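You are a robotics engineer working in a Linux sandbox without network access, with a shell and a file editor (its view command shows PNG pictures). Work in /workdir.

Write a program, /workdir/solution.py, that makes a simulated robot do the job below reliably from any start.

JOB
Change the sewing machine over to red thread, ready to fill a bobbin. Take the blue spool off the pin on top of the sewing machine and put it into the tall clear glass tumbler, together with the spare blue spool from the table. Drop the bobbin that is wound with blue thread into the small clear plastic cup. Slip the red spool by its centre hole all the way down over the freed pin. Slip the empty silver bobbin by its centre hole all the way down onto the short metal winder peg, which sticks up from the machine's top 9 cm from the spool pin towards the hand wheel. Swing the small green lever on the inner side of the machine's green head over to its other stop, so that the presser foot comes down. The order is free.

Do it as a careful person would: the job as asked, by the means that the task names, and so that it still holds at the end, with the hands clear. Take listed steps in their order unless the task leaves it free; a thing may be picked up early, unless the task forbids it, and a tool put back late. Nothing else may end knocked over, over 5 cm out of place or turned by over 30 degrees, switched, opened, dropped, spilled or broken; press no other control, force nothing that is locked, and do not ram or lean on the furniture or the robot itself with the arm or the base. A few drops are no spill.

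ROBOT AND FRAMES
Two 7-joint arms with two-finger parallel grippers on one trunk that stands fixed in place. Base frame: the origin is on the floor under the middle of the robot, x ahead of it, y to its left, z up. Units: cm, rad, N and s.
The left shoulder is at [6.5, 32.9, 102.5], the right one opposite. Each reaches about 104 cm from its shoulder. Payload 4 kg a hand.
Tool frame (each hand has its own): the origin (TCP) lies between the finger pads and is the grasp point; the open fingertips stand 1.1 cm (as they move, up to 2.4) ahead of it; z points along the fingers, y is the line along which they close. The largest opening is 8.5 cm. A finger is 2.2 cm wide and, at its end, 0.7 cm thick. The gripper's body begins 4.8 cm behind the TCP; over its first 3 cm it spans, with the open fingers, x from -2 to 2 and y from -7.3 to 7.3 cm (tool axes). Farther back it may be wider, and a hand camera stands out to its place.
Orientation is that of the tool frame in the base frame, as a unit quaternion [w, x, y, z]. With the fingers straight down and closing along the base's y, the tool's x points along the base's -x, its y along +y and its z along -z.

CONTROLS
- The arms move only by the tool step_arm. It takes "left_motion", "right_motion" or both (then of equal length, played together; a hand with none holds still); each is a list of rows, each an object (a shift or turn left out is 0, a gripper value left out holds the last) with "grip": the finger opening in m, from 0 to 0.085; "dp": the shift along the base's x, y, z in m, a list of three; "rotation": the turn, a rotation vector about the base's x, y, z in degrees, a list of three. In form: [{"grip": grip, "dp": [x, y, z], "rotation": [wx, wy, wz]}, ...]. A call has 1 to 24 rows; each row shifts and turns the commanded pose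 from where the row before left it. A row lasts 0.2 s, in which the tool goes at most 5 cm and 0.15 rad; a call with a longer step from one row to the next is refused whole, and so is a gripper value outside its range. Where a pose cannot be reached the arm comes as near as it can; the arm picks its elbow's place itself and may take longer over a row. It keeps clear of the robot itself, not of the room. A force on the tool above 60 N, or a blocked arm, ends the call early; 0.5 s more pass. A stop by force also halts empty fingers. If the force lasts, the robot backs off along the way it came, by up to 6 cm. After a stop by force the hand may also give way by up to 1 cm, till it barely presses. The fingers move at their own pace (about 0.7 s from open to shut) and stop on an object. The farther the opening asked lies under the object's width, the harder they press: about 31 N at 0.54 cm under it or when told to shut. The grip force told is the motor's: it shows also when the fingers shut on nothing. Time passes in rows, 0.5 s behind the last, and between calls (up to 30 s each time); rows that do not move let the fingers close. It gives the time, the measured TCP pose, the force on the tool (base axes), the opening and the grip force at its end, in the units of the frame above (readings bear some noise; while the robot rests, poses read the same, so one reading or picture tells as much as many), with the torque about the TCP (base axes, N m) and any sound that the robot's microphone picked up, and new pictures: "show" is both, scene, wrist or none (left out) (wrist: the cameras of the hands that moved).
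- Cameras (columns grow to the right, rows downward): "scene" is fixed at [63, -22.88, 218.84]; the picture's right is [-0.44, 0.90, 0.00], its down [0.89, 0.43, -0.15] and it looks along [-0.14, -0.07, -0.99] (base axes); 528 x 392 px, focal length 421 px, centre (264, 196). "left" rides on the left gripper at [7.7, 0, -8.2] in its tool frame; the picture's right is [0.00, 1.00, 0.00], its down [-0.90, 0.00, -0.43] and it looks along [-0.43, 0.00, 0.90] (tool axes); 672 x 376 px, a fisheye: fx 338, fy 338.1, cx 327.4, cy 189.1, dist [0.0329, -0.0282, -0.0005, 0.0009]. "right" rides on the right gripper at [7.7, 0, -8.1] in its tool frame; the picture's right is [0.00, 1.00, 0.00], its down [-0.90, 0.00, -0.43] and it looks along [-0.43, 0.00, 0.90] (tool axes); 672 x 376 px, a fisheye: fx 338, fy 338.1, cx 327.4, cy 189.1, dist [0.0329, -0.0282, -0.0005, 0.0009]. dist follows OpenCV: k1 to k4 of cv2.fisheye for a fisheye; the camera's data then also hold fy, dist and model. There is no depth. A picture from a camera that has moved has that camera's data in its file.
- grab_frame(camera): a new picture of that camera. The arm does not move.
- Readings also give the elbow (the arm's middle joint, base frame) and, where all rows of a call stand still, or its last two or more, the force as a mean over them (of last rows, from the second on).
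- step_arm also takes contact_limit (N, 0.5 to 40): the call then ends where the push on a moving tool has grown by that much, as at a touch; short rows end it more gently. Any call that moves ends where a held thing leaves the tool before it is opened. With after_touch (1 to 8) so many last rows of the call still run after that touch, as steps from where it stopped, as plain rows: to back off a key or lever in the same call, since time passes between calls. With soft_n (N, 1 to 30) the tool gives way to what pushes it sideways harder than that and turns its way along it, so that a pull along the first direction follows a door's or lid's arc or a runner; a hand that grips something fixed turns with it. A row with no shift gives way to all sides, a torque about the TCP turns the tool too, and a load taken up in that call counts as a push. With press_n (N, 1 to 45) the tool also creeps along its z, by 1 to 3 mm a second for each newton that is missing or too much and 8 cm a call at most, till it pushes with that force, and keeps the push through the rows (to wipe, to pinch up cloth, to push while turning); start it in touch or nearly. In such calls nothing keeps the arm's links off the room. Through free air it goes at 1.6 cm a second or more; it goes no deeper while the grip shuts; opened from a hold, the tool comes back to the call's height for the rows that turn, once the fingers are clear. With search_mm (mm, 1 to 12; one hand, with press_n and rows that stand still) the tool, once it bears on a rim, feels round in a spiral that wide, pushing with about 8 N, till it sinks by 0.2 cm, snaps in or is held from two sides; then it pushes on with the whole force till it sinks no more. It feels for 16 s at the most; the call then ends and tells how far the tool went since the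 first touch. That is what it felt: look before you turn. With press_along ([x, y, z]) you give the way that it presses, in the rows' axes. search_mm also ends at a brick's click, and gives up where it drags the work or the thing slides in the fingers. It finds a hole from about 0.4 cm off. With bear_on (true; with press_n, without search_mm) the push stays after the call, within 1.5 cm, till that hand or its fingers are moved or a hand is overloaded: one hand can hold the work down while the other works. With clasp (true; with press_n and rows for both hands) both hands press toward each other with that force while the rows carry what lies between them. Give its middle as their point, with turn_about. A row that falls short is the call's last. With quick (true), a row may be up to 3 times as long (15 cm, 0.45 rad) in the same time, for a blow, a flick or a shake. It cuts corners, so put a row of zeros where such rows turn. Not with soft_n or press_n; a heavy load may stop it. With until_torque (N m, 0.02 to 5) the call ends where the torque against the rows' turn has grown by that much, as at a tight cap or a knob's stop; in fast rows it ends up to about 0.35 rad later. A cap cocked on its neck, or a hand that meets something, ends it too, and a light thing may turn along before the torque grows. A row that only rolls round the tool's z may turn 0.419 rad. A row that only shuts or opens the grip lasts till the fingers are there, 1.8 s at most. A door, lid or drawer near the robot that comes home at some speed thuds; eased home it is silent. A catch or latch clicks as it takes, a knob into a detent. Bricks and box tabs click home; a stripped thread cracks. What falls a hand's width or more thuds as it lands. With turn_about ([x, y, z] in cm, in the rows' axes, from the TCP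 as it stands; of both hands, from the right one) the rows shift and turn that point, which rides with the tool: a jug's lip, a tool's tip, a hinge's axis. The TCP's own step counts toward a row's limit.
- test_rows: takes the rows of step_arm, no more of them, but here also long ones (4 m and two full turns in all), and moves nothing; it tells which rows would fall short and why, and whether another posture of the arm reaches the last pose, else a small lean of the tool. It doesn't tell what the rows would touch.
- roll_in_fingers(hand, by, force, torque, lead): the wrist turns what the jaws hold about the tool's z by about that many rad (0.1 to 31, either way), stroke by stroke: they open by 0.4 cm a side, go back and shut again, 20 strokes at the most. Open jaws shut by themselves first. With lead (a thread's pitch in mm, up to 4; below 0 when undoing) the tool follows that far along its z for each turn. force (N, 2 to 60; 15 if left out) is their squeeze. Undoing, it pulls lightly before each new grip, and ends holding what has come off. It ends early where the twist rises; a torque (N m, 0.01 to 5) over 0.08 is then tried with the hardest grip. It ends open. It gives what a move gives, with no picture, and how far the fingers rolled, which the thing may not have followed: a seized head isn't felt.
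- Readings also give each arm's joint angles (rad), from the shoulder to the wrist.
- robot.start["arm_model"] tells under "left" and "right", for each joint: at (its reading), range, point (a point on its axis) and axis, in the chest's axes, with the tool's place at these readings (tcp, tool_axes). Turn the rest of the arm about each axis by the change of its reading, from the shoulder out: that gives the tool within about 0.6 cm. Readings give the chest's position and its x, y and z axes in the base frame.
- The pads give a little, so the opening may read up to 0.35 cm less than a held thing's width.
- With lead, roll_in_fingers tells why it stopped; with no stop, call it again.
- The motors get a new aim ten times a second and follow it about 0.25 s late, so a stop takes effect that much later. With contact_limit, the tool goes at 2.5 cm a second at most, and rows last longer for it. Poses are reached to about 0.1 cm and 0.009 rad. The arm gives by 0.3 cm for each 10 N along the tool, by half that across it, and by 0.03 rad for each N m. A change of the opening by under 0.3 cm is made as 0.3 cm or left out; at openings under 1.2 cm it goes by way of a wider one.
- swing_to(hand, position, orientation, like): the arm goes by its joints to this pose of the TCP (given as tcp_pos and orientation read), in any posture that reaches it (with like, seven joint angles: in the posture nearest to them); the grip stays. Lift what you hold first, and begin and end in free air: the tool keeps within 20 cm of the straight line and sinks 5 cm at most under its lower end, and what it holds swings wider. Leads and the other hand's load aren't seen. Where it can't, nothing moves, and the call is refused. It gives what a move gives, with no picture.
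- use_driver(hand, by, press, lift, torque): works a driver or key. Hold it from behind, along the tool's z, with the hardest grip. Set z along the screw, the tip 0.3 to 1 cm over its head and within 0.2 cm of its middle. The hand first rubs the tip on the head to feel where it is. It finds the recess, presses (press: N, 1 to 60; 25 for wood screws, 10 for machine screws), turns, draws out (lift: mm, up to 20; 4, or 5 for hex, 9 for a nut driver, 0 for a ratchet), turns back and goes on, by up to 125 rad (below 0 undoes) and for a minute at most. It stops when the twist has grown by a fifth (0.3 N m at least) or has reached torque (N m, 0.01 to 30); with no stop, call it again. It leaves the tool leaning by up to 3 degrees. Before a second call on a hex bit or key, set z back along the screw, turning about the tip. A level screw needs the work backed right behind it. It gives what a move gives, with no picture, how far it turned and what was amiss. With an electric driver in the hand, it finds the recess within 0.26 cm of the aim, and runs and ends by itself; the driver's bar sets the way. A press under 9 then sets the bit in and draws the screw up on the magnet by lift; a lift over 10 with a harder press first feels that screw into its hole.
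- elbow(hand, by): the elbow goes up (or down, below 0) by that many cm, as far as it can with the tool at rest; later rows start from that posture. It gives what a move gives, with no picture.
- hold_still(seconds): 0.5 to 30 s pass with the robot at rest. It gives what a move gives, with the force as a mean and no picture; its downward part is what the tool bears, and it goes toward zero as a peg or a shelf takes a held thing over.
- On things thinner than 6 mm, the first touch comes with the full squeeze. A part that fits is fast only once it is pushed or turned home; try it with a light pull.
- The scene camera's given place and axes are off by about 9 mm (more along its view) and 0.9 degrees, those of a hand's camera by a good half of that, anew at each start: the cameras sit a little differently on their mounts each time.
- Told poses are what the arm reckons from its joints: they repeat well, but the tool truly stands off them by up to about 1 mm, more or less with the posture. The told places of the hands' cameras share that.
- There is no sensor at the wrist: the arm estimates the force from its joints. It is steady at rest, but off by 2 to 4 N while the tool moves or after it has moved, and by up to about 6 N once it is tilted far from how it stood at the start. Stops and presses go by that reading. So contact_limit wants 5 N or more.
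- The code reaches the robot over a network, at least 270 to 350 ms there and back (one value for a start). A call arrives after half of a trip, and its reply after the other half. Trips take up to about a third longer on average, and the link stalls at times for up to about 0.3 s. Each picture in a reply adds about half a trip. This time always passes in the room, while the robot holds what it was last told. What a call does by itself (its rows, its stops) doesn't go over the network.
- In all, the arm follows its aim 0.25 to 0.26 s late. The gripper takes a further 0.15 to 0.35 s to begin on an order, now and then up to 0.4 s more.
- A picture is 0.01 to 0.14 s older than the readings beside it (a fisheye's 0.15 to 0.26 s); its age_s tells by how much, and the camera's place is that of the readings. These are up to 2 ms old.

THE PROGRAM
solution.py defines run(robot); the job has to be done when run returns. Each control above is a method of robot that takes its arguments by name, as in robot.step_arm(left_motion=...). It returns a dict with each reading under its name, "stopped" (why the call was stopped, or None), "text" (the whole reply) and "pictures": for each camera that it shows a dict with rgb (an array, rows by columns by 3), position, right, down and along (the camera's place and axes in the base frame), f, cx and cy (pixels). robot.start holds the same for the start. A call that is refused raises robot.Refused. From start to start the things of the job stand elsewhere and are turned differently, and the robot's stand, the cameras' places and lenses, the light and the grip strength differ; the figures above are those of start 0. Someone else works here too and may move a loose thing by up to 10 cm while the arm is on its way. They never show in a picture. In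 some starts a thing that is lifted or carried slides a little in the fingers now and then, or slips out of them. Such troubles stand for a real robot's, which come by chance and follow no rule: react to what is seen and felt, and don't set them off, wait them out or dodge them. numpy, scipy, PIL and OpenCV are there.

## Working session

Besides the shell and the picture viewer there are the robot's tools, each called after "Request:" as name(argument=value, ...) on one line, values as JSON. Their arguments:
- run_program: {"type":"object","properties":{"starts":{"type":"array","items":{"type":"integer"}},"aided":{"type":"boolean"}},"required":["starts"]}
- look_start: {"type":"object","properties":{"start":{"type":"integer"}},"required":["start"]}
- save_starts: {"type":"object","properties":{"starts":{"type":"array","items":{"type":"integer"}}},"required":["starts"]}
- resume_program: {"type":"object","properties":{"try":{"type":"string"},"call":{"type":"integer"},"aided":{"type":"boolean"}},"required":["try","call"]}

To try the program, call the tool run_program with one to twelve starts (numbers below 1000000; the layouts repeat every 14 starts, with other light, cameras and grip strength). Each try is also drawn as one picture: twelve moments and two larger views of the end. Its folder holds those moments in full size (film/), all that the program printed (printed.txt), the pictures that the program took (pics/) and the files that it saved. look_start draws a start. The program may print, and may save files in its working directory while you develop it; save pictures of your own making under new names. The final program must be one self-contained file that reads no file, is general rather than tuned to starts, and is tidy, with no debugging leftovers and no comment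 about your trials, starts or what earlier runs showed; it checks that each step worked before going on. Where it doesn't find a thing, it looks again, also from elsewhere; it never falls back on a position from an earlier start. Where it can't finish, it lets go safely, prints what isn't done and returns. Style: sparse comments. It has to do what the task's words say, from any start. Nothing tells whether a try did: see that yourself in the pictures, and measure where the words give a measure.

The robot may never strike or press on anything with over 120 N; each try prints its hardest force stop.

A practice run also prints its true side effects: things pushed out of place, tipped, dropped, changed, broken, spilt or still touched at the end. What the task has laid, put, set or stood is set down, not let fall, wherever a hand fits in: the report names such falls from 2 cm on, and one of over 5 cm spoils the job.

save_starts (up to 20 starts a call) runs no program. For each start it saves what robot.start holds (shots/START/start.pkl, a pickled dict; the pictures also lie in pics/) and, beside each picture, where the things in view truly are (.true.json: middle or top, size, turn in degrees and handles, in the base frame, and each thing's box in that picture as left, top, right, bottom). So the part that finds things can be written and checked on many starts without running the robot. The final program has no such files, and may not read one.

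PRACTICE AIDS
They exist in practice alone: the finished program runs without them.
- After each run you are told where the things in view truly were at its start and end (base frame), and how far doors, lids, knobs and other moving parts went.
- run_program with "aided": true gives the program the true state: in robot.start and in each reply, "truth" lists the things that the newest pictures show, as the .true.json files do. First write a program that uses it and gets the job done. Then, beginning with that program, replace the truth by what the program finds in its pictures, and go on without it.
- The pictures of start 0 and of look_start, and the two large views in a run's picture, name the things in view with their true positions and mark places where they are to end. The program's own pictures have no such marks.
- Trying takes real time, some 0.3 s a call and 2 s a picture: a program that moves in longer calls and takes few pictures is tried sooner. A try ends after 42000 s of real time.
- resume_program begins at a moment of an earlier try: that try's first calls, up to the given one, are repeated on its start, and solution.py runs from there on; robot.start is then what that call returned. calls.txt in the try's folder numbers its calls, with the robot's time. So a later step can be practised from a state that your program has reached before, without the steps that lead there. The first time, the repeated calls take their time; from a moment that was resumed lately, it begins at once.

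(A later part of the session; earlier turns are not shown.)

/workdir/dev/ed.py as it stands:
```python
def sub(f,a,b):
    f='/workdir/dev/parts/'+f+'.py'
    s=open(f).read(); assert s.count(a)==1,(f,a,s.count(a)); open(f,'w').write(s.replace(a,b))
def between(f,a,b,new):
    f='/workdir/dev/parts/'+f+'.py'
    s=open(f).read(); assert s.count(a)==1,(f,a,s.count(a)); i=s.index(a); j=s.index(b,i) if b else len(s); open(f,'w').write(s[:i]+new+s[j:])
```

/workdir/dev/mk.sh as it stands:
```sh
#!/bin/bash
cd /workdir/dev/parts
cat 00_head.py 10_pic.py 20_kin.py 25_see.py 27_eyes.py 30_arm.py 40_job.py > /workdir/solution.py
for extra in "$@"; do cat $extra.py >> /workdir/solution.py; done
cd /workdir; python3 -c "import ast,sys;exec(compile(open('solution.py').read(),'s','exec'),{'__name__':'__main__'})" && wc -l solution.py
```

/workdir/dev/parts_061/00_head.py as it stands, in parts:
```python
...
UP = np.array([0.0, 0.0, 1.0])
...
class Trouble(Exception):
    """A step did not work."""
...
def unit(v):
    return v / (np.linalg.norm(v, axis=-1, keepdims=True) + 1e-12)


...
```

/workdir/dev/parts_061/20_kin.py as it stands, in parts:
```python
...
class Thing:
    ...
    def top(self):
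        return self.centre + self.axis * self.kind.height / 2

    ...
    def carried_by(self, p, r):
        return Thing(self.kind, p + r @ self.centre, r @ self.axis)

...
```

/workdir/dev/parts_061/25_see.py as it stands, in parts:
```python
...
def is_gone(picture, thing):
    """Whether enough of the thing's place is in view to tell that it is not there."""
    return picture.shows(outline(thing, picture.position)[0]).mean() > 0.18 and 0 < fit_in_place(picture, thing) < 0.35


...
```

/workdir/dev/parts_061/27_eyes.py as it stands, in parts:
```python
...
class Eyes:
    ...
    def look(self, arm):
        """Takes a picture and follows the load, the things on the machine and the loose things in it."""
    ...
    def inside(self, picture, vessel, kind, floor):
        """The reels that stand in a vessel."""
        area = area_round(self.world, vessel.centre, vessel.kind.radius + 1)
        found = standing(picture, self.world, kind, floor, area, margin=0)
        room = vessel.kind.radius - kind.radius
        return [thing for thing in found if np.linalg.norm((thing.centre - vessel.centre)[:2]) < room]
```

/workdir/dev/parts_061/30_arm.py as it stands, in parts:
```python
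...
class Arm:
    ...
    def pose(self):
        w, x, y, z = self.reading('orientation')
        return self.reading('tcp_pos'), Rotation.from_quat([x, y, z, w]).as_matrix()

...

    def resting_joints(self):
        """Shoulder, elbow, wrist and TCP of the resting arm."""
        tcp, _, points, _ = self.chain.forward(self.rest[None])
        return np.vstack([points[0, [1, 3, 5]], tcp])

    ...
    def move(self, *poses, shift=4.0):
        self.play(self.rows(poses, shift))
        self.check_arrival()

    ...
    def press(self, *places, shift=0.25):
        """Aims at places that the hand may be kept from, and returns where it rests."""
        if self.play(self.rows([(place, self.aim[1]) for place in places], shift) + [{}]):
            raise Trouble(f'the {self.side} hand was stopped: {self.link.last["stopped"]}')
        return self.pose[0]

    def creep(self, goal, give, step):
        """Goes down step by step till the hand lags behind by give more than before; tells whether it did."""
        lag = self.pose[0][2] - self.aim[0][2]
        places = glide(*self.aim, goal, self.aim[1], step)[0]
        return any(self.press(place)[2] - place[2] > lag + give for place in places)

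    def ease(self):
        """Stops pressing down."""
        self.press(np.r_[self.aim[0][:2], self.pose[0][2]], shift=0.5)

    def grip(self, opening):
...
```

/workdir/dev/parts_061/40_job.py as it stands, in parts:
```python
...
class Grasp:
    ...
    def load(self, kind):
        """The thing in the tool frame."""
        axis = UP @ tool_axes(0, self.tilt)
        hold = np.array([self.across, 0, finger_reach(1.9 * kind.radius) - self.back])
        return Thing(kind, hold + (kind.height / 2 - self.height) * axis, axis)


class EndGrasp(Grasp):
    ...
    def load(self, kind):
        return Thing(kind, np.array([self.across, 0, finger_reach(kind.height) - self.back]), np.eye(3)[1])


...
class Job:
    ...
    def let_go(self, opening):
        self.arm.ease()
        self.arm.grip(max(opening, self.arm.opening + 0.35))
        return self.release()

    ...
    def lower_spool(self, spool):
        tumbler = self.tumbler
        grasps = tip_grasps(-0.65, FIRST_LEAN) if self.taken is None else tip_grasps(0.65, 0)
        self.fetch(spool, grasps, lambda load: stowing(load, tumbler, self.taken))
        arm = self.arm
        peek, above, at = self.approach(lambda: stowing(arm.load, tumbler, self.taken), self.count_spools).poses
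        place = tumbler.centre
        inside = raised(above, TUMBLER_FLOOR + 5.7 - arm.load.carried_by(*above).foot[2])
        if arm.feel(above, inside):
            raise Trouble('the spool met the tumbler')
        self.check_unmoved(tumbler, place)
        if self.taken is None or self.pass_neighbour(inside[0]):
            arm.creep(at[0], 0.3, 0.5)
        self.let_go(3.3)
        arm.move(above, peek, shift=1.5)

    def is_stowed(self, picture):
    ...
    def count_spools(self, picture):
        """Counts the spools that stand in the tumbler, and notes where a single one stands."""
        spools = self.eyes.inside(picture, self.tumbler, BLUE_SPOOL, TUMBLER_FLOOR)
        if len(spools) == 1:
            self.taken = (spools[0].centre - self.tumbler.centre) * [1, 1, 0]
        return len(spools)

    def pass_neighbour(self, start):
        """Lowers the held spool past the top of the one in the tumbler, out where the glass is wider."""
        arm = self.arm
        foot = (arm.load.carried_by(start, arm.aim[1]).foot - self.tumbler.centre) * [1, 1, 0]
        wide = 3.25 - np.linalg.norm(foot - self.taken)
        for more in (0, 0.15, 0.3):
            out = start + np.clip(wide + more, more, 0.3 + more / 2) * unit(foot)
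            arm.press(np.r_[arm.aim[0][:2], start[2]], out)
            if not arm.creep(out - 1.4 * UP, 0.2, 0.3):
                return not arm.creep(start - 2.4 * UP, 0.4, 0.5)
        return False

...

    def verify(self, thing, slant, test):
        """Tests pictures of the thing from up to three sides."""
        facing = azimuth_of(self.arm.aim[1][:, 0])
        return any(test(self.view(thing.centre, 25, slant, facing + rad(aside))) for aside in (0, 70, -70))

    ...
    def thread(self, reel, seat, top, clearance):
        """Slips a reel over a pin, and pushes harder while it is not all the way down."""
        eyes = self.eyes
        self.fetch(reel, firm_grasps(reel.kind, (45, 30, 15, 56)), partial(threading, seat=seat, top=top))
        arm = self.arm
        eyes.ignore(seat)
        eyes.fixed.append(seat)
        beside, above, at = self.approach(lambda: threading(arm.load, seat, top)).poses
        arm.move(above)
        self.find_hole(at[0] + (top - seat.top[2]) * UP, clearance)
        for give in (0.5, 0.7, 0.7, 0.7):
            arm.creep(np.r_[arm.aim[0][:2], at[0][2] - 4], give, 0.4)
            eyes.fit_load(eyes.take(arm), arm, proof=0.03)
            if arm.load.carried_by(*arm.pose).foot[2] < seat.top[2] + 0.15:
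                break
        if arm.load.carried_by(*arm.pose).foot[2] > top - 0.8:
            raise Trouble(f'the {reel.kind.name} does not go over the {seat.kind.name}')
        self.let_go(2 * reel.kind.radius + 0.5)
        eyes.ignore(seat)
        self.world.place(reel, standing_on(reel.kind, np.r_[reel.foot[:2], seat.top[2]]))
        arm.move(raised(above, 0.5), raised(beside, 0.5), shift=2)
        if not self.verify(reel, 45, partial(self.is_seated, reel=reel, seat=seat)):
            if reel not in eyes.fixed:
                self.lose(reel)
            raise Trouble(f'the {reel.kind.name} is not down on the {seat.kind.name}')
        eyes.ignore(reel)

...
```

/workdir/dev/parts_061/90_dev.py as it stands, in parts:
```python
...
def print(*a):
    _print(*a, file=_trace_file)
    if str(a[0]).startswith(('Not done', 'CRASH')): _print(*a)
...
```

```bash
cd /workdir/dev && python - <<'E'
from ed import *
between('40_job','    def pass_neighbour(self, start):','    def verify(self','''    def pass_neighbour(self, start, picture):
        """Lowers the held spool past the top of the one in the tumbler, out by the glass, which is wider there."""
        arm = self.arm
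        self.count_spools(picture)
        foot = (arm.load.carried_by(start, arm.aim[1]).foot - self.tumbler.centre) * [1, 1, 0]
        wide = np.clip(3.3 - np.linalg.norm(foot - self.taken), 0.1, 0.5)
        for shift in wide + 0.3 * np.arange(4):
            out = start + shift * unit(foot)
            arm.press(np.r_[arm.aim[0][:2], start[2]], out)
            if not arm.creep(out - 1.4 * UP, 0.2, 0.3):
                return not arm.creep(out - min(shift, 0.3) * unit(foot) - 2.4 * UP, 0.4, 0.5)
        return False

    def check_unmoved(self, vessel, place):
        picture = self.eyes.look(self.arm)
        if np.linalg.norm(vessel.centre - place) > 1.2 or is_gone(picture, vessel):
            raise Trouble(f'the {vessel.kind.name} has been moved')
        return picture

''')
sub('40_job','''        self.check_unmoved(tumbler, place)
        if self.taken is None or self.pass_neighbour(inside[0]):
            arm.creep(at[0], 0.3, 0.5)
        self.let_go(3.3)
        arm.move(above, peek, shift=1.5)
''','''        picture = self.check_unmoved(tumbler, place)
        if self.taken is None or self.pass_neighbour(inside[0], picture):
            arm.creep(arm.at_level(at[0][2]), 0.3, 0.5)
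        self.let_go(3.3)
        arm.move((arm.at_level(above[0][2]), above[1]), peek, shift=1.5)
''')
sub('40_job','arm.press(np.r_[arm.aim[0][:2], start[2]], out)','arm.press(arm.at_level(start[2]), out)')
sub('40_job','arm.creep(np.r_[arm.aim[0][:2], at[0][2] - 4], give, 0.4)','arm.creep(arm.at_level(at[0][2] - 4), give, 0.4)')
sub('30_arm','''        self.press(np.r_[self.aim[0][:2], self.pose[0][2]], shift=0.5)
''','''        self.press(self.at_level(self.pose[0][2]), shift=0.5)
''')
sub('30_arm','''    def resting_joints(self):''','''    def at_level(self, z):
        """The place straight above or below the hand's aim."""
        return np.r_[self.aim[0][:2], z]

    def resting_joints(self):''')
E
grep -h -B1 -A14 "find_hole" ../runs/056_start104[0-5]/trace.txt | grep -v tap | cut -c1-170 | head -120
```

```text
  [29] t210 mount_spool.thread.approach r cpu0.4:  yaw 0.1
find_hole [  0.05   0.69 117.89]  t 211.8
    creep True left [-0.01 -0.01  0.95] lag [-0.01 -0.01  0.37] F [ 3.  -1.6  5.6] cpu0.0
      push 112.85 [-0.01 -0.04  0.05] [-0.6 -0.3 -0.1]
      push 112.37 [-0.    0.02 -0.04] [ 0.2 -1.3 -1.6]
      push 112.08 [-0.03  0.    0.05] [-0.6 -1.2 -0.9]
      push 111.61 [-0.03  0.01 -0.03] [ 0.2  0.5 -1.3]
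      push 111.26 [-0.04 -0.02 -0.  ] [-1.2 -2.7  0.4]
      push 110.88 [-0.04 -0.05  0.01] [ 1.8  0.6 -2.4]
      push 110.49 [-0.05 -0.02 -0.  ] [ 0.7 -0.4 -1. ]
      push 110.09 [ 0.01 -0.02 -0.01] [ 0.4 -1.7 -2.1]
      push 109.72 [-0.   -0.03 -0.  ] [-1.2 -0.4 -0.7]
      push 109.34 [-0.01  0.    0.01] [ 1.2 -0.4 -1. ]
      push 109.05 [-0.04 -0.04  0.1 ] [ 2.1 -0.2  2.3]
--
  [36] t281 mount_bobbin.thread.approach r cpu0.4:  yaw 0.1
find_hole [ -8.07   2.82 113.89]  t 282.6
    creep True left [-0.01  0.01  0.86] lag [-0.01  0.01  0.42] F [-0.8 -0.9  7.9] cpu0.0
      push 110.75 [ 0.05 -0.01  0.34] [-0.8 -2.3  8. ]
      push 110.44 [ 0.06 -0.01  0.42] [-1.4 -0.5  8.3]
      push 110.03 [ 0.03 -0.02  0.39] [-0.7  0.2  8. ]
      push 109.65 [ 0.04 -0.01  0.4 ] [0.1 0.8 7.7]
      push 109.42 [0.04 0.01 0.55] [ 2.9  1.4 10.6]
      push 109.4 [0.05 0.   0.91] [ 0.9  2.4 16.3]
    creep True left [0.05 0.   3.99] lag [0.05 0.   0.91] F [ 0.9  2.4 16.3] cpu0.0
    load[37] [-0.82 -0.03  2.11] pitch 45.0 change [ 0. -0. -0.] 0.0 op 1.84
    let_go (array([ 38.58, -54.96, 109.4 ]), 2.64) cpu0.0
    reach right az -120 q [-2.43 -1.25 -1.09  1.11 -0.31  1.84 -1.07] cpu0.1
  [38] t315 thread.verify.view r cpu0.4:  yaw 0.1
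--
  [29] t199 mount_spool.thread.approach r cpu0.4:  yaw 44.9
find_hole [ -0.53   0.25 117.89]  t 201.9
    creep True left [0.01 0.03 0.85] lag [0.01 0.03 0.27] F [ 2.1 -1.4  6. ] cpu0.0
      push 112.73 [ 0.03 -0.01 -0.01] [ 0.7 -1.2  1.5]
      push 112.37 [ 0.05 -0.01  0.01] [ 0.  -2.8  1.2]
      push 111.97 [0.03 0.03 0.  ] [ 1.4 -0.1  1.3]
      push 111.65 [0.03 0.06 0.06] [ 0.1 -1.6  0.8]
      push 111.2 [-0.05  0.01 -0.01] [ 1.9 -1.6  1.7]
      push 110.81 [-0.01  0.06 -0.02] [ 1.5 -1.7  0.2]
      push 110.45 [ 0.04 -0.05  0.  ] [ 2.  -1.4  1.8]
      push 110.07 [ 0.04 -0.01  0.  ] [-1.  -0.8  1.6]
      push 109.68 [0.05 0.03 0.  ] [1.6 0.5 2. ]
      push 109.33 [ 0.01 -0.01  0.03] [ 1.6 -1.6  1.5]
      push 108.96 [ 0.03 -0.02  0.04] [ 2.1 -1.8  0.4]
--
  [36] t271 mount_bobbin.thread.approach r cpu0.5:  yaw 44.4
find_hole [ -9.43   2.12 113.89]  t 272.8
    creep True left [0.04 0.04 0.74] lag [0.04 0.04 0.3 ] F [ 0.1 -0.2  5.6] cpu0.0
      push 110.63 [0.04 0.01 0.28] [3.3 0.3 7.2]
      push 110.26 [0.06 0.01 0.29] [2.8 0.  8.2]
      push 109.86 [0.05 0.01 0.27] [ 2.9 -1.3  7.1]
      push 109.5 [0.07 0.03 0.29] [ 2.1 -1.6  7.4]
      push 109.3 [0.04 0.02 0.47] [-0.4 -2.5  8.2]
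      push 109.3 [0.04 0.02 0.84] [-1.  -2.4 11.8]
    creep True left [0.04 0.02 3.89] lag [0.04 0.02 0.84] F [-1.  -2.4 11.8] cpu0.0
    load[37] [-0.74  0.08  2.18] pitch 45.0 change [-0.    0.01  0.  ] 0.0 op 1.85
    let_go (array([ 66.1 , -61.08, 109.29]), 2.63) cpu0.0
    reach right az -14 q [-1.57  0.8  -1.04  1.14 -0.39  1.22  1.41] cpu0.1
  [38] t305 thread.verify.view r cpu0.4:  yaw 44.4
--
  [33] t230 mount_spool.thread.approach l cpu0.4:  yaw 0.3
find_hole [ -0.14   0.68 117.89]  t 232.0
    creep True left [ 0.   -0.02  0.88] lag [ 0.   -0.02  0.3 ] F [-0.6 -1.5  4.7] cpu0.0
      push 112.7 [-0.02 -0.05 -0.04] [-1.6  0.1  1.8]
      push 112.35 [ 0.05  0.01 -0.01] [-0.6 -0.2  1.3]
      push 112.03 [-0.01 -0.01  0.06] [ 0.5 -0.5  0.6]
      push 111.6 [-0.02 -0.01  0.01] [ 0.4 -0.5  1.2]
      push 111.2 [-0.02 -0.07 -0.01] [-0.6  0.7  1. ]
      push 110.82 [ 0.04  0.01 -0.01] [-1.   0.   0.8]
      push 110.51 [-0.01 -0.03  0.06] [-0.4  0.4  1.1]
      push 110.08 [ 0.01 -0.05  0.01] [-1.2 -0.5  1. ]
      push 109.67 [-0.01 -0.05 -0.01] [-0.6 -1.2 -0.2]
      push 109.26 [-0.02 -0.07 -0.04] [-0.9  0.1  0.5]
      push 108.97 [ 0.03 -0.05  0.05] [0.5 1.  1.4]
--
  [40] t314 mount_bobbin.thread.approach l cpu0.4:  yaw 0.3
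find_hole [ -8.22   2.83 113.89]  t 316.5
    creep True left [-0.01  0.04  0.84] lag [-0.01  0.04  0.26] F [ 0.9 -0.1  3.3] cpu0.0
      push 110.91 [-0.01  0.05  0.43] [0.6 0.1 6.9]
      push 110.8 [0.01 0.04 0.7 ] [-0.5  0.8  8.4]
    creep True left [0.01 0.04 5.39] lag [0.01 0.04 0.7 ] F [-0.5  0.8  8.4] cpu0.0
    load[41] [-0.84 -0.03  2.08] pitch 45.0 change [ 0.   -0.01 -0.  ] -0.0 op 2.04
      push 110.64 [-0.    0.04  0.93] [-1.1  1.4  8.5]
      push 110.18 [-0.01  0.05  0.86] [-0.9  1.9  9.8]
      push 109.77 [0.02 0.04 0.84] [0.  2.1 9.2]
      push 109.41 [0.02 0.05 0.87] [0.3 2.  9.1]
      push 109.26 [-0.01  0.06  1.11] [-1.2  1.4 11.1]
      push 109.27 [-0.03  0.06  1.5 ] [-0.3  1.2 14.8]
    creep True left [-0.03  0.06  3.85] lag [-0.03  0.06  1.5 ] F [-0.3  1.2 14.8] cpu0.0
--
  [27] t216 mount_spool.thread.approach l cpu0.4:  yaw 44.8
find_hole [ -0.57   0.25 117.89]  t 218.1
    creep True left [ 0.01 -0.05  0.93] lag [ 0.01 -0.04  0.35] F [-0.1  1.8  6.1] cpu0.0
      push 112.73 [-0.02 -0.03 -0.01] [-0.8  1.8  0.6]
      push 112.37 [-0.03 -0.04  0.01] [-1.4  1.8  0.7]
      push 112.01 [-0.02 -0.03  0.04] [-0.8  2.8  0.6]
      push 111.57 [-0.01 -0.01 -0.02] [-0.1  3.3  0.8]
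      push 111.22 [-0.02 -0.03  0.01] [-2.3  1.5  1. ]
      push 110.84 [-0.03 -0.01  0.01] [-0.9  2.1  1.6]
      push 110.46 [-0.01 -0.03  0.01] [-0.7  2.2  0.7]
      push 110.07 [-0.02 -0.03 -0.  ] [-1.3  1.5 -0.3]
      push 109.7 [-0.03 -0.04  0.02] [-0.6  1.5  0.1]
      push 109.26 [-0.03 -0.   -0.04] [-1.2  2.2  0.3]
--
  [38] t323 mount_bobbin.thread.approach l cpu0.3: tumbler yaw 44.9
find_hole [ -9.12   2.49 113.89]  t 324.9
    creep True left [-0.04 -0.02  0.81] lag [-0.04 -0.02  0.37] F [0.9 2.5 8.1] cpu0.0
      push 110.87 [-0.04 -0.01  0.46] [-0.6  1.8  7. ]
      push 110.75 [-0.04  0.02  0.73] [-0.8  2.  10.9]
    creep True left [-0.04  0.02  5.35] lag [-0.04  0.02  0.73] F [-0.8  2.  10.9] cpu0.0
    load[39] [-0.86 -0.02  2.06] pitch 45.0 change [-0.01  0.02 -0.01] 0.0 op 1.85
      push 110.35 [-0.03  0.01  0.71] [-0.8  0.6 10.3]
      push 109.97 [-0.03 -0.01  0.72] [ 0.1  1.3 10.7]
      push 109.61 [-0.04  0.    0.74] [ 0.1  1.4 10.8]
      push 109.36 [-0.04  0.    0.88] [-0.8  1.1 12.6]
      push 109.35 [-0.04 -0.01  1.24] [-1.3  0.8 17. ]
      push 109.29 [-0.04 -0.01  1.57] [-2.1  0.2 22.2]
    creep True left [-0.04 -0.01  3.88] lag [-0.04 -0.01  1.57] F [-2.1  0.2 22.2] cpu0.0
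--
  [29] t224 mount_spool.thread.approach r cpu0.4: winder_peg yaw 0.2
```

```bash
cd /workdir && cat runs/065_start2025/printed.txt | head -40; for f in runs/05[1468]_*/trace.txt; do echo $f; awk '/^mount_bobbin/{p=1} /^drop_bobbin/{p=0} p && (/push/ || /let_go/)' $f | tail -4 | cut -c1-100; done | head -150
```

```text
[48.13, -54.28, 112.17] [-1.7, -0.9, 11.5] 1.82 [([48.5, -55.0, 110.2], 2, [109.6, 110.8])]
[48.14, -54.28, 111.99] [-2.0, -0.9, 12.3] 1.82 [([48.5, -55.0, 110.0], 1, [109.4, 110.6])]
[48.13, -54.28, 111.97] [-2.4, -1.0, 14.5] 1.79 [([48.5, -55.0, 110.0], 1, [109.4, 110.6])]
[48.13, -54.28, 111.96] [-2.9, -1.1, 17.4] 1.79 [([48.5, -55.0, 110.0], 1, [109.4, 110.6])]
[48.13, -54.27, 111.94] [-3.5, -1.0, 20.1] 1.79 [([48.5, -55.0, 110.0], 0, [109.4, 110.6])]
runs/051_start1022/trace.txt
      push 109.56 [-0.    0.05  0.21] [-0.7 -1.4  3.9]
      push 109.44 [0.02 0.06 0.49] [-2.2 -0.7 10.7]
      push 109.43 [0.02 0.07 0.86] [-3.2 -0.2 16.6]
    let_go (array([ 43.55, -50.04, 109.41]), 2.6) cpu0.0
runs/051_start1023/trace.txt
      push 109.68 [-0.02 -0.03  0.36] [ 2.6 -0.6  4.9]
      push 109.4 [-0.03 -0.04  0.48] [ 1.8 -0.3  6.3]
      push 109.41 [-0.04 -0.04  0.87] [ 1.9 -0.3 10.5]
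    let_go (array([ 73.21, -46.95, 109.39]), 2.56) cpu0.0
runs/051_start1024/trace.txt
      push 109.53 [0.01 0.04 1.04] [-2.9 -0.2 13.6]
      push 109.47 [0.04 0.02 1.35] [-3.2  0.1 17.6]
      push 109.42 [0.04 0.01 1.69] [-3.9  0.3 20.9]
    let_go (array([ 58.99, -68.32, 109.44]), 2.64) cpu0.0
runs/051_start1025/trace.txt
      push 109.76 [0.01 0.   0.48] [ 0.2  2.7 11.3]
      push 109.42 [0.   0.01 0.53] [ 0.   2.9 10.6]
      push 109.39 [0.   0.01 0.89] [-0.1  4.7 17.5]
    let_go (array([ 18.48, -85.07, 109.39]), 2.64) cpu0.0
runs/051_start1026/trace.txt
      push 109.71 [0.03 0.02 0.36] [-1.9  0.9  8.5]
      push 109.43 [0.03 0.01 0.47] [-2.8  0.8 10. ]
      push 109.42 [0.03 0.01 0.86] [-3.3  2.2 17.8]
    let_go (array([ 38.53, -55.04, 109.43]), 2.64) cpu0.0
runs/051_start1027/trace.txt
      push 109.55 [-0.01  0.    0.38] [1.6 1.2 5.8]
      push 109.55 [-0.02  0.01  0.75] [ 0.8  1.1 10.8]
      push 109.49 [0.   0.01 1.07] [ 0.7  0.9 14.8]
    let_go (array([ 65.91, -61.26, 109.53]), 2.64) cpu0.0
runs/051_start1029/trace.txt
      push 109.79 [ 0.   -0.03  0.53] [-1.5 -0.8  6.3]
      push 109.41 [-0.06 -0.05  0.53] [-0.9 -0.1  6.4]
      push 109.41 [-0.06 -0.05  0.92] [-2.7 -2.  12.1]
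    let_go (array([ 50.63,  69.57, 109.42]), 2.6) cpu0.0
runs/051_start1030/trace.txt
      push 109.81 [-0.02 -0.    0.5 ] [-1.   2.8  7.8]
      push 109.45 [-0.02 -0.03  0.53] [-0.3  2.7  8.5]
      push 109.45 [-0.03 -0.02  0.91] [-0.3  3.2 13.8]
    let_go (array([  3.51, -90.06, 109.45]), 2.57) cpu0.0
runs/051_start1031/trace.txt
      push 109.82 [ 0.05 -0.01  0.55] [-1.9  0.1  7.5]
      push 109.49 [ 0.05 -0.01  0.6 ] [-2.2 -0.1  8. ]
      push 109.48 [0.04 0.   0.98] [-3.2  0.3 13.8]
    let_go (array([ 48.39, -54.9 , 109.47]), 2.65) cpu0.0
runs/051_start1032/trace.txt
      push 109.61 [-0.04  0.01  0.34] [3.1 1.5 6.5]
      push 109.44 [-0.01 -0.02  0.55] [2.7 2.1 8.4]
      push 109.43 [-0.02 -0.02  0.93] [ 2.5  2.2 12.7]
    let_go (array([ 73.18, -18.73, 109.42]), 2.64) cpu0.0
runs/054_start1033/trace.txt
      push 109.94 [-0.05  0.06  0.62] [-1.4  4.3  5.5]
      push 109.45 [-0.07  0.05  0.52] [-0.6  1.5  7.7]
      push 109.42 [-0.07  0.05  0.88] [-1.2  1.6 10.5]
    let_go (array([ 66.31, -18.63, 109.45]), 2.61) cpu0.0
runs/054_start1034/trace.txt
      push 109.5 [-0.    0.03  0.15] [-1.3 -0.1  6.4]
      push 109.39 [0.02 0.05 0.43] [-1.7 -1.4 10.6]
      push 109.37 [0.03 0.05 0.8 ] [-3.2  1.1 20.1]
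    let_go (array([ 38.55, -55.02, 109.38]), 2.55) cpu0.0
runs/054_start1035/trace.txt
      push 109.4 [-0.   -0.03  0.86] [-1.4 -2.8  7.8]
      push 109.39 [-0.01 -0.03  1.24] [-2.  -2.6 11.6]
      push 109.38 [-0.02 -0.03  1.61] [-2.2 -2.7 15.1]
    let_go (array([ 80.29, -25.8 , 109.38]), 2.6) cpu0.0
runs/054_start1036/trace.txt
      push 109.58 [-0.01  0.01  0.22] [ 1.2 -2.6  4.8]
      push 109.53 [-0.01  0.01  0.57] [-0.1 -2.3 13.8]
      push 109.47 [0.02 0.01 0.9 ] [-1.8 -1.5 20.2]
    let_go (array([ 43.53, -49.93, 109.48]), 2.6) cpu0.0
runs/054_start1037/trace.txt
      push 109.64 [-0.01  0.    0.33] [-1.2 -1.1  5.6]
      push 109.41 [ 0.   -0.02  0.49] [-0.7 -1.1  6.3]
      push 109.3 [-0.03 -0.01  0.77] [-2.4 -0.8 10.6]
    let_go (array([ 73.23, -47.01, 109.3 ]), 2.62) cpu0.0
runs/054_start1038/trace.txt
      push 109.74 [0.   0.02 0.39] [-0.6  4.5  4.5]
      push 109.43 [-0.01  0.05  0.48] [-0.9  4.6  6.1]
      push 109.44 [-0.02  0.06  0.87] [-0.9  4.9 11.2]
    let_go (array([ 58.9 , -68.26, 109.43]), 2.6) cpu0.0
runs/056_start1039/trace.txt
      push 109.72 [-0.01  0.01  0.5 ] [-0.5  0.9  8.4]
      push 109.34 [-0.01  0.01  0.5 ] [-0.7  0.8  9.2]
      push 109.32 [-0.01  0.02  0.86] [-1.2  1.9 14.4]
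    let_go (array([ 18.51, -84.96, 109.32]), 2.65) cpu0.0
runs/056_start1040/trace.txt
      push 109.65 [ 0.04 -0.01  0.4 ] [0.1 0.8 7.7]
      push 109.42 [0.04 0.01 0.55] [ 2.9  1.4 10.6]
      push 109.4 [0.05 0.   0.91] [ 0.9  2.4 16.3]
    let_go (array([ 38.58, -54.96, 109.4 ]), 2.64) cpu0.0
runs/056_start1041/trace.txt
      push 109.5 [0.07 0.03 0.29] [ 2.1 -1.6  7.4]
      push 109.3 [0.04 0.02 0.47] [-0.4 -2.5  8.2]
      push 109.3 [0.04 0.02 0.84] [-1.  -2.4 11.8]
    let_go (array([ 66.1 , -61.08, 109.29]), 2.63) cpu0.0
runs/056_start1042/trace.txt
      push 109.41 [0.02 0.05 0.87] [0.3 2.  9.1]
      push 109.26 [-0.01  0.06  1.11] [-1.2  1.4 11.1]
      push 109.27 [-0.03  0.06  1.5 ] [-0.3  1.2 14.8]
    let_go (array([ 84.91,  18.52, 109.21]), 2.64) cpu0.0
runs/056_start1043/trace.txt
      push 109.36 [-0.04  0.    0.88] [-0.8  1.1 12.6]
      push 109.35 [-0.04 -0.01  1.24] [-1.3  0.8 17. ]
      push 109.29 [-0.04 -0.01  1.57] [-2.1  0.2 22.2]
    let_go (array([ 50.57,  69.69, 109.31]), 2.64) cpu0.0
runs/056_start1044/trace.txt
      push 109.63 [0.01 0.   0.31] [ 0.7 -0.3  7.2]
      push 109.43 [0.03 0.03 0.5 ] [ 1.   0.6 11.1]
      push 109.42 [0.04 0.03 0.89] [ 0.5  0.6 17.2]
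    let_go (array([  3.5 , -89.98, 109.42]), 2.63) cpu0.0
runs/056_start1045/trace.txt
      push 109.68 [0.01 0.02 0.41] [ 0.6 -1.   4.9]
      push 109.4 [0.02 0.04 0.51] [ 1.1 -1.   6. ]
      push 109.26 [-0.    0.05  0.76] [ 0.7 -0.5  9.3]
    let_go (array([ 48.48, -55.04, 109.27]), 2.65) cpu0.0
runs/056_start1046/trace.txt
      push 109.48 [-0.03 -0.02  0.16] [-0.1 -0.7  5.1]
      push 109.35 [-0.07 -0.01  0.42] [-0.4 -0.7  8.2]
      push 109.35 [-0.07 -0.02  0.81] [-2.2 -0.8 12.1]
    let_go (array([ 73.27, -18.79, 109.34]), 2.63) cpu0.0
runs/056_start1047/trace.txt
      push 109.42 [0.02 0.04 0.99] [-4.5  1.9  7.5]
      push 109.41 [0.01 0.05 1.36] [-3.9  1.9 11.1]
      push 109.41 [0.   0.05 1.74] [-3.7  1.8 13.9]
    let_go (array([ 66.15, -18.77, 109.4 ]), 2.59) cpu0.0
runs/056_start1048/trace.txt
      push 109.5 [-0.02 -0.03  0.28] [-0.5 -0.6  7.2]
      push 109.35 [-0.03 -0.01  0.5 ] [-1.5  0.4 11.5]
      push 109.33 [-0.03  0.    0.86] [-2.7  1.7 19.9]
    let_go (array([ 38.55, -55.1 , 109.33]), 2.6) cpu0.0
runs/056_start1049/trace.txt
      push 109.41 [-0.02 -0.02  0.87] [ 1.  -0.3  8.9]
      push 109.26 [-0.03 -0.06  1.12] [ 1.3 -0.9 10.9]
      push 109.25 [-0.04 -0.05  1.5 ] [ 2.2 -0.6 15.2]
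    let_go (array([ 80.27, -25.85, 109.24]), 2.63) cpu0.0
runs/056_start1050/trace.txt
      push 109.65 [-0.02 -0.05  0.4 ] [ 0.6 -1.5 11.3]
      push 109.36 [-0.05 -0.06  0.49] [ 1.2 -1.  15. ]
      push 109.35 [-0.05 -0.05  0.87] [ 0.4 -0.2 22.9]
    let_go (array([ 43.62, -49.82, 109.33]), 2.59) cpu0.0
runs/058_start1039/trace.txt
      push 109.77 [-0.01 -0.03  0.6 ] [ 0.5 -2.   9. ]
      push 109.46 [-0.01 -0.03  0.66] [-0.6 -2.8  7.6]
      push 109.3 [-0.03 -0.02  0.88] [-1.  -3.2 12. ]
    let_go (array([ 18.44, -84.98, 109.3 ]), 2.65) cpu0.0
```

```bash
cd /workdir/dev && python - <<'E'
from ed import *
sub('40_job','''            if arm.load.carried_by(*arm.pose).foot[2] < seat.top[2] + 0.15:
                break
''','''            if arm.load.carried_by(*arm.pose).foot[2] < seat.top[2] + 0.15:
                arm.creep(arm.aim[0] - 0.6 * UP, 0.12, 0.2)
                break
''')
open('parts/t_over.py','w').write('''

def _pass(self, start, picture):
    arm = self.arm
    self.count_spools(picture)
    foot = (arm.load.carried_by(start, arm.aim[1]).foot - self.tumbler.centre) * [1, 1, 0]
    wide = np.clip(3.3 - np.linalg.norm(foot - self.taken), 0.1, 0.5) + 0.6
    print('OUT', wide, unit(foot))
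    for shift in wide + 0.3 * np.arange(2):
        out = start + shift * unit(foot)
        arm.press(arm.at_level(start[2]), out)
        if not arm.creep(out - 1.4 * UP, 0.2, 0.3):
            return not arm.creep(out - min(shift, 0.3) * unit(foot) - 2.4 * UP, 0.4, 0.5)
    return False
Job.pass_neighbour = _pass
''')
E
./mk.sh 90_dev t_stow
```

```text
2133 solution.py
```

Request:
run_program(starts=[2022], aided=true)

```text
start 2022: the program ran to its end; ended at 175 s after 109 calls; force stops 0; side effects: none; picture: runs/066_start2022/film.png
truly, at the start (base frame, cm): thread spool middle [87.0, 27.0, 111.5], turned 180.0 degrees; tumbler middle [53.0, 40.7, 84.6], turned 85.0 degrees; thread spool middle [62.7, 58.5, 82.5], turned 3.0 degrees; bobbin middle [66.8, 65.1, 80.6], turned 83.0 degrees; dosing cup middle [73.1, 67.9, 82.6], turned -119.0 degrees; thread spool middle [58.6, 26.8, 82.5], turned -163.0 degrees; spool pin top [87.0, 27.0, 109.1], turned -90.0 degrees; bobbin middle [59.1, 33.7, 80.6], turned -144.0 degrees; bobbin winder top [85.0, 18.5, 109.4], turned -90.0 degrees; presser foot lever middle [79.1, 39.7, 97.7], turned to 50.0 degrees (shut 0.0, open 50.0); sewing machine speed dial middle [76.9, 17.5, 99.0], turned to 55.0 degrees (shut 0.0, open 110.0)
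truly, at the end (base frame, cm): thread spool middle [53.8, 41.6, 83.7], turned -138.0 degrees; tumbler middle [53.0, 40.7, 84.6], turned 85.0 degrees; thread spool middle [51.5, 39.8, 83.7], turned -8.0 degrees; bobbin middle [66.8, 65.1, 80.6], turned 83.0 degrees; dosing cup middle [73.1, 67.9, 82.6], turned -119.0 degrees; thread spool middle [58.6, 26.8, 82.5], turned -163.0 degrees; spool pin top [87.0, 27.0, 109.1], turned -90.0 degrees; bobbin middle [59.1, 33.7, 80.6], turned -144.0 degrees; bobbin winder top [85.0, 18.5, 109.4], turned -90.0 degrees; presser foot lever middle [79.1, 39.7, 97.7], turned to 50.0 degrees (shut 0.0, open 50.0); sewing machine run button middle [78.1, 46.0, 98.5], slid to -0.0 (shut 0.0, open 0.3); bobbin cover middle [78.3, 45.5, 87.6], slid to 0.0 (shut 0.0, open 3.6); needle drawer middle [65.1, 30.3, 69.2], slid to 0.0 (shut 0.0, open 33.6); sewing machine speed dial middle [76.9, 17.5, 99.0], turned to 55.0 degrees (shut 0.0, open 110.0); sewing machine needle bar middle [82.0, 45.5, 92.7], slid to -0.0 (shut 0.0, open 1.4); thimble middle [55.0, 5.0, 81.0], turned 180.0 degrees
truly, parts that move: presser foot lever turns from 0 (shut) to 50 (open) degrees: 50 at the start, 50 to 50 on the way, 50 at the end; sewing machine speed dial turns from 0 (shut) to 110 (open) degrees: 55 at the start, 55 to 55 on the way, 55 at the end; bobbin winder slider slides from 0 (shut) to 20 (open) mm: 0 at the start, 0 to 0 on the way, 0 at the end; bobbin winder spindle turns from 0 (shut) to 360 (open) degrees: 0 at the start, 0 to 0 on the way, -0 at the end; sewing machine hand wheel turns from 0 (shut) to 360 (open) degrees: -0 at the start, -0 to -0 on the way, 0 at the end; sewing machine power switch turns from 0 (shut) to 50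 (open) degrees: -0 at the start, -0 to -0 on the way, -0 at the end; sewing machine run button slides from 0 (shut) to 3 (open) mm: -0 at the start, -0 to -0 on the way, -0 at the end; needle drawer slides from 0 (shut) to 336 (open) mm: 0 at the start, 0 to 0 on the way, 0 at the end
```

```bash
cd /workdir && tail -22 runs/066_start2022/trace.txt | cut -c1-260; dev/mk.sh 90_dev t_stow t_over
```

```text
    reach left az -52 q [ 0.04  0.18 -0.37  2.29  1.32  0.74 -2.12] cpu0.2
    load[23] [-0.66 -0.45  3.39] pitch 44.0 change [ 0.01 -0.13  0.01] 0.0 op 2.69 err [-0.6   0.21  0.21] tilt 1 believed 0
  [23] t142 stow.lower_spool.approach l cpu0.3: tumbler[-0.58  0.14] red_spool[-0.57  0.27] blue_bobbin[-0.53  0.01] empty_bobbin[-0.53  0.23] yaw 0.4
    count_spools (0, array([-1.38, -0.8 , -0.  ])) cpu0.0
    load[24] [-0.85 -0.45  3.83] pitch 41.9 change [-0.19  0.    0.44] -2.1 op 2.69 err [-0.49  0.22 -0.24] tilt 1 believed 2
  [24] t146 stow.lower_spool.approach l cpu0.7: blue_bobbin[-0.56 -0.03] yaw 0.4
    feel False left [ 0.02 -0.03  0.01] cpu0.0
    load[25] [-0.82 -0.48  3.86] pitch 41.9 change [ 0.03 -0.03  0.03] 0.0 op 2.69 err [-0.52  0.26 -0.29] tilt 2 believed 0
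  [25] t151 stow.lower_spool.check_unmoved l cpu0.7:  yaw 0.4
    count_spools (1, array([-1.37, -0.75, -0.  ])) cpu0.1
    creep False left [-0.   -0.02  0.02] lag [-0.   -0.01  0.01] F [-0.2 -0.5 -0.4] cpu0.0
      believed [53.76 41.95 88.02] tumbler [52.41 40.86 84.6 ] taken [-1.37 -0.75 -0.  ] [('thread ', [54.3, 41.7, 88.3], 2), ('tumbler', [53.0, 40.7, 84.6], 0), ('thread ', [51.6, 39.9, 83.7], 0)]
    creep False left [-0.06  0.03  0.02] lag [-0.06  0.03  0.01] F [ 0.2 -1.2 -0.4] cpu0.0
      believed [53.6  41.91 87.02] tumbler [52.41 40.86 84.6 ] taken [-1.37 -0.75 -0.  ] [('thread ', [54.1, 41.6, 87.3], 2), ('tumbler', [53.0, 40.7, 84.6], 0), ('thread ', [51.6, 39.9, 83.7], 0)]
    pass_neighbour True cpu0.1
    creep False left [-0.03 -0.   -0.01] lag [-0.03 -0.   -0.02] F [ 0.  -1.2 -0.2] cpu0.0
      believed [53.63 41.88 86.69] tumbler [52.41 40.86 84.6 ] taken [-1.37 -0.75 -0.  ] [('thread ', [54.1, 41.6, 86.9], 2), ('tumbler', [53.0, 40.7, 84.6], 0), ('thread ', [51.6, 39.9, 83.7], 0)]
    let_go (array([53.65, 41.86, 84.2 ]), 3.28) cpu0.0
  [26] t174 run._work.stow l cpu0.4: tumbler[-0.55  0.15] red_spool[-0.51  0.28] empty_bobbin[-0.48  0.25] yaw 0.4
    count_spools (2, array([-1.37, -0.75, -0.  ])) cpu0.1
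mounts [[-1.29  1.69 -0.    0.22  0.9   0.28]
 [-0.   -0.   -0.   -0.   -0.   -0.  ]] end t 174.5
2148 solution.py
```

Request:
run_program(starts=[1046,1051,1052], aided=true)

```text
start 1046: the program ran to its end; ended at 235 s after 134 calls; force stops 0; side effects: none; picture: runs/067_start1046/film.png
truly, at the start (base frame, cm): thread spool middle [80.6, -14.1, 111.5], turned 135.0 degrees; tumbler middle [68.7, 15.4, 84.6], turned 153.0 degrees; thread spool middle [76.5, 30.8, 82.5], turned -54.0 degrees; bobbin middle [88.4, 29.4, 80.6], turned -130.0 degrees; dosing cup middle [99.0, 26.2, 82.6], turned 51.0 degrees; thread spool middle [51.5, 3.0, 82.5], turned -108.0 degrees; spool pin top [80.6, -14.1, 109.1], turned -135.0 degrees; bobbin middle [63.6, 5.6, 80.6], turned -4.0 degrees; bobbin winder top [73.2, -18.7, 109.4], turned -135.0 degrees; presser foot lever middle [84.0, 0.4, 97.7], turned to 50.0 degrees (shut 0.0, open 50.0); sewing machine hand wheel middle [66.9, -25.1, 102.5], turned to -0.0 degrees (shut 0.0, open 360.0); sewing machine speed dial middle [66.7, -13.7, 99.0], turned to 55.0 degrees (shut 0.0, open 110.0); bobbin winder spindle middle [73.2, -18.7, 109.7], turned to 0.0 degrees (shut 0.0, open 360.0); sewing machine power switch middle [64.6, -15.8, 90.5], turned to -0.0 degrees (shut 0.0, open 50.0); bobbin winder slider middle [73.5, -14.4, 109.8], slid to 0.0 (shut 0.0, open 2.0); thimble middle [42.4, -7.1, 81.0], turned 135.0 degrees
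truly, at the end (base frame, cm): thread spool middle [68.8, 13.2, 83.7], turned -157.0 degrees; tumbler middle [68.9, 14.6, 84.6], turned 148.0 degrees; thread spool middle [68.4, 16.1, 83.7], turned -64.0 degrees; bobbin middle [88.4, 29.4, 80.6], turned -130.0 degrees; dosing cup middle [99.0, 26.2, 82.6], turned 51.0 degrees; thread spool middle [51.5, 3.0, 82.5], turned -108.0 degrees; spool pin top [80.6, -14.1, 109.1], turned -135.0 degrees; bobbin middle [63.6, 5.6, 80.6], turned -4.0 degrees; bobbin winder top [73.2, -18.7, 109.4], turned -135.0 degrees; presser foot lever middle [84.0, 0.4, 97.7], turned to 50.0 degrees (shut 0.0, open 50.0); sewing machine run button middle [87.8, 5.6, 98.5], slid to -0.0 (shut 0.0, open 0.3); bobbin cover middle [87.6, 5.1, 87.6], slid to 0.0 (shut 0.0, open 3.6); sewing machine needle bar middle [90.2, 2.5, 92.7], slid to -0.0 (shut 0.0, open 1.4); sewing machine middle [82.6, -3.4, 96.7], turned -135.0 degrees; presser foot middle [91.2, 1.5, 90.2], slid to 1.2 (shut 0.0, open 1.2); sewing machine power switch middle [64.6, -15.8, 90.5], turned to -0.0 degrees (shut 0.0, open 50.0)
truly, parts that move: presser foot lever turns from 0 (shut) to 50 (open) degrees: 50 at the start, 50 to 50 on the way, 50 at the end; sewing machine hand wheel turns from 0 (shut) to 360 (open) degrees: -0 at the start, -0 to -0 on the way, -0 at the end; sewing machine speed dial turns from 0 (shut) to 110 (open) degrees: 55 at the start, 55 to 55 on the way, 55 at the end; bobbin winder spindle turns from 0 (shut) to 360 (open) degrees: 0 at the start, 0 to 0 on the way, 0 at the end; sewing machine power switch turns from 0 (shut) to 50 (open) degrees: -0 at the start, -0 to -0 on the way, -0 at the end; bobbin winder slider slides from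 0 (shut) to 20 (open) mm: 0 at the start, 0 to 0 on the way, 0 at the end; needle drawer slides from 0 (shut) to 336 (open) mm: 0 at the start, 0 to 0 on the way, 0 at the end; sewing machine run button slides from 0 (shut) to 3 (open) mm: -0 at the start, -0 to -0 on the way, -0 at the end

start 1051: the program ran to its end; ended at 161 s after 101 calls; force stops 0; side effects: none; picture: runs/067_start1051/film.png
truly, at the start (base frame, cm): thread spool middle [80.6, -42.4, 111.5], turned 135.0 degrees; tumbler middle [64.6, -8.3, 84.6], turned 132.0 degrees; thread spool middle [78.8, -4.8, 82.5], turned 161.0 degrees; bobbin middle [88.4, -3.5, 80.6], turned 135.0 degrees; dosing cup middle [84.5, 3.5, 82.6], turned 65.0 degrees; thread spool middle [54.7, -18.6, 82.5], turned -88.0 degrees; spool pin top [80.6, -42.4, 109.1], turned -135.0 degrees; bobbin middle [61.6, -15.8, 80.6], turned -40.0 degrees; bobbin winder top [73.2, -47.0, 109.4], turned -135.0 degrees; presser foot lever middle [84.0, -27.8, 97.7], turned to 50.0 degrees (shut 0.0, open 50.0); thimble middle [42.4, -35.4, 81.0], turned 135.0 degrees; sewing machine speed dial middle [66.7, -42.0, 99.0], turned to 55.0 degrees (shut 0.0, open 110.0); sewing machine power switch middle [64.6, -44.1, 90.5], turned to -0.0 degrees (shut 0.0, open 50.0); sewing machine hand wheel middle [66.9, -53.3, 102.5], turned to -0.0 degrees (shut 0.0, open 360.0); bobbin winder slider middle [73.5, -42.6, 109.8], slid to 0.0 (shut 0.0, open 2.0); bobbin winder spindle middle [73.2, -47.0, 109.7], turned to 0.0 degrees (shut 0.0, open 360.0)
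truly, at the end (base frame, cm): thread spool middle [65.3, -6.4, 83.7], turned -156.0 degrees; tumbler middle [64.5, -7.9, 84.6], turned 128.0 degrees; thread spool middle [63.8, -9.3, 83.7], turned -168.0 degrees; bobbin middle [88.4, -3.5, 80.6], turned 135.0 degrees; dosing cup middle [84.5, 3.5, 82.6], turned 65.0 degrees; thread spool middle [54.7, -18.6, 82.5], turned -88.0 degrees; spool pin top [80.6, -42.4, 109.1], turned -135.0 degrees; bobbin middle [61.6, -15.8, 80.6], turned -40.0 degrees; bobbin winder top [73.2, -47.0, 109.4], turned -135.0 degrees; presser foot lever middle [84.0, -27.8, 97.7], turned to 50.0 degrees (shut 0.0, open 50.0); sewing machine run button middle [87.8, -22.7, 98.5], slid to -0.0 (shut 0.0, open 0.3); sewing machine speed dial middle [66.7, -42.0, 99.0], turned to 55.0 degrees (shut 0.0, open 110.0); bobbin cover middle [87.6, -23.2, 87.6], slid to 0.0 (shut 0.0, open 3.6); sewing machine needle bar middle [90.2, -25.8, 92.7], slid to -0.0 (shut 0.0, open 1.4); needle drawer middle [67.5, -24.6, 69.2], slid to 0.0 (shut 0.0, open 33.6); sewing machine power switch middle [64.6, -44.1, 90.5], turned to -0.0 degrees (shut 0.0, open 50.0)
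truly, parts that move: presser foot lever turns from 0 (shut) to 50 (open) degrees: 50 at the start, 50 to 50 on the way, 50 at the end; sewing machine speed dial turns from 0 (shut) to 110 (open) degrees: 55 at the start, 55 to 55 on the way, 55 at the end; sewing machine power switch turns from 0 (shut) to 50 (open) degrees: -0 at the start, -0 to -0 on the way, -0 at the end; sewing machine hand wheel turns from 0 (shut) to 360 (open) degrees: -0 at the start, -0 to -0 on the way, -0 at the end; bobbin winder slider slides from 0 (shut) to 20 (open) mm: 0 at the start, 0 to 0 on the way, 0 at the end; bobbin winder spindle turns from 0 (shut) to 360 (open) degrees: 0 at the start, 0 to 0 on the way, 0 at the end; sewing machine run button slides from 0 (shut) to 3 (open) mm: -0 at the start, -0 to -0 on the way, -0 at the end; needle drawer slides from 0 (shut) to 336 (open) mm: 0 at the start, 0 to 0 on the way, 0 at the end

start 1052: the program ran to its end; ended at 180 s after 108 calls; force stops 0; side effects: none; picture: runs/067_start1052/film.png
truly, at the start (base frame, cm): thread spool middle [66.5, -63.6, 111.5], turned 135.0 degrees; tumbler middle [54.7, -28.3, 84.6], turned -110.0 degrees; thread spool middle [65.9, -23.1, 82.5], turned -90.0 degrees; bobbin middle [70.3, -25.0, 80.6], turned -138.0 degrees; dosing cup middle [75.4, -14.3, 82.6], turned 58.0 degrees; thread spool middle [40.0, -40.8, 82.5], turned -164.0 degrees; spool pin top [66.5, -63.6, 109.1], turned -135.0 degrees; bobbin middle [43.5, -35.4, 80.6], turned -166.0 degrees; bobbin winder top [59.0, -68.2, 109.4], turned -135.0 degrees; presser foot lever middle [69.9, -49.1, 97.7], turned to 50.0 degrees (shut 0.0, open 50.0); thimble middle [28.3, -56.6, 81.0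], turned 135.0 degrees; sewing machine hand wheel middle [52.7, -74.6, 102.5], turned to -0.0 degrees (shut 0.0, open 360.0); sewing machine speed dial middle [52.6, -63.2, 99.0], turned to 55.0 degrees (shut 0.0, open 110.0); sewing machine power switch middle [50.5, -65.3, 90.5], turned to -0.0 degrees (shut 0.0, open 50.0); bobbin winder spindle middle [59.0, -68.2, 109.7], turned to 0.0 degrees (shut 0.0, open 360.0); bobbin winder slider middle [59.3, -63.9, 109.8], slid to 0.0 (shut 0.0, open 2.0)
truly, at the end (base frame, cm): thread spool middle [54.9, -30.1, 83.7], turned 82.0 degrees; tumbler middle [54.7, -28.3, 84.6], turned -113.0 degrees; thread spool middle [54.4, -26.7, 83.7], turned -119.0 degrees; bobbin middle [70.3, -25.0, 80.6], turned -138.0 degrees; dosing cup middle [75.4, -14.3, 82.6], turned 58.0 degrees; thread spool middle [40.0, -40.8, 82.5], turned -164.0 degrees; spool pin top [66.5, -63.6, 109.1], turned -135.0 degrees; bobbin middle [43.5, -35.4, 80.6], turned -166.0 degrees; bobbin winder top [59.0, -68.2, 109.4], turned -135.0 degrees; presser foot lever middle [69.9, -49.1, 97.7], turned to 50.0 degrees (shut 0.0, open 50.0); sewing machine run button middle [73.6, -43.9, 98.5], slid to -0.0 (shut 0.0, open 0.3); bobbin cover middle [73.4, -44.4, 87.6], slid to 0.0 (shut 0.0, open 3.6); sewing machine needle bar middle [76.0, -47.0, 92.7], slid to -0.0 (shut 0.0, open 1.4); presser foot middle [77.0, -48.0, 90.2], slid to 1.2 (shut 0.0, open 1.2); needle drawer middle [53.3, -45.9, 69.2], slid to 0.0 (shut 0.0, open 33.6); sewing machine middle [68.4, -52.9, 96.7], turned -135.0 degrees
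truly, parts that move: presser foot lever turns from 0 (shut) to 50 (open) degrees: 50 at the start, 50 to 50 on the way, 50 at the end; sewing machine hand wheel turns from 0 (shut) to 360 (open) degrees: -0 at the start, -0 to -0 on the way, -0 at the end; sewing machine speed dial turns from 0 (shut) to 110 (open) degrees: 55 at the start, 55 to 55 on the way, 55 at the end; sewing machine power switch turns from 0 (shut) to 50 (open) degrees: -0 at the start, -0 to -0 on the way, -0 at the end; bobbin winder spindle turns from 0 (shut) to 360 (open) degrees: 0 at the start, 0 to 0 on the way, 0 at the end; bobbin winder slider slides from 0 (shut) to 20 (open) mm: 0 at the start, 0 to 0 on the way, 0 at the end; sewing machine run button slides from 0 (shut) to 3 (open) mm: -0 at the start, -0 to -0 on the way, -0 at the end; bobbin cover slides from 0 (shut) to 36 (open) mm: 0 at the start, 0 to 0 on the way, 0 at the end
```

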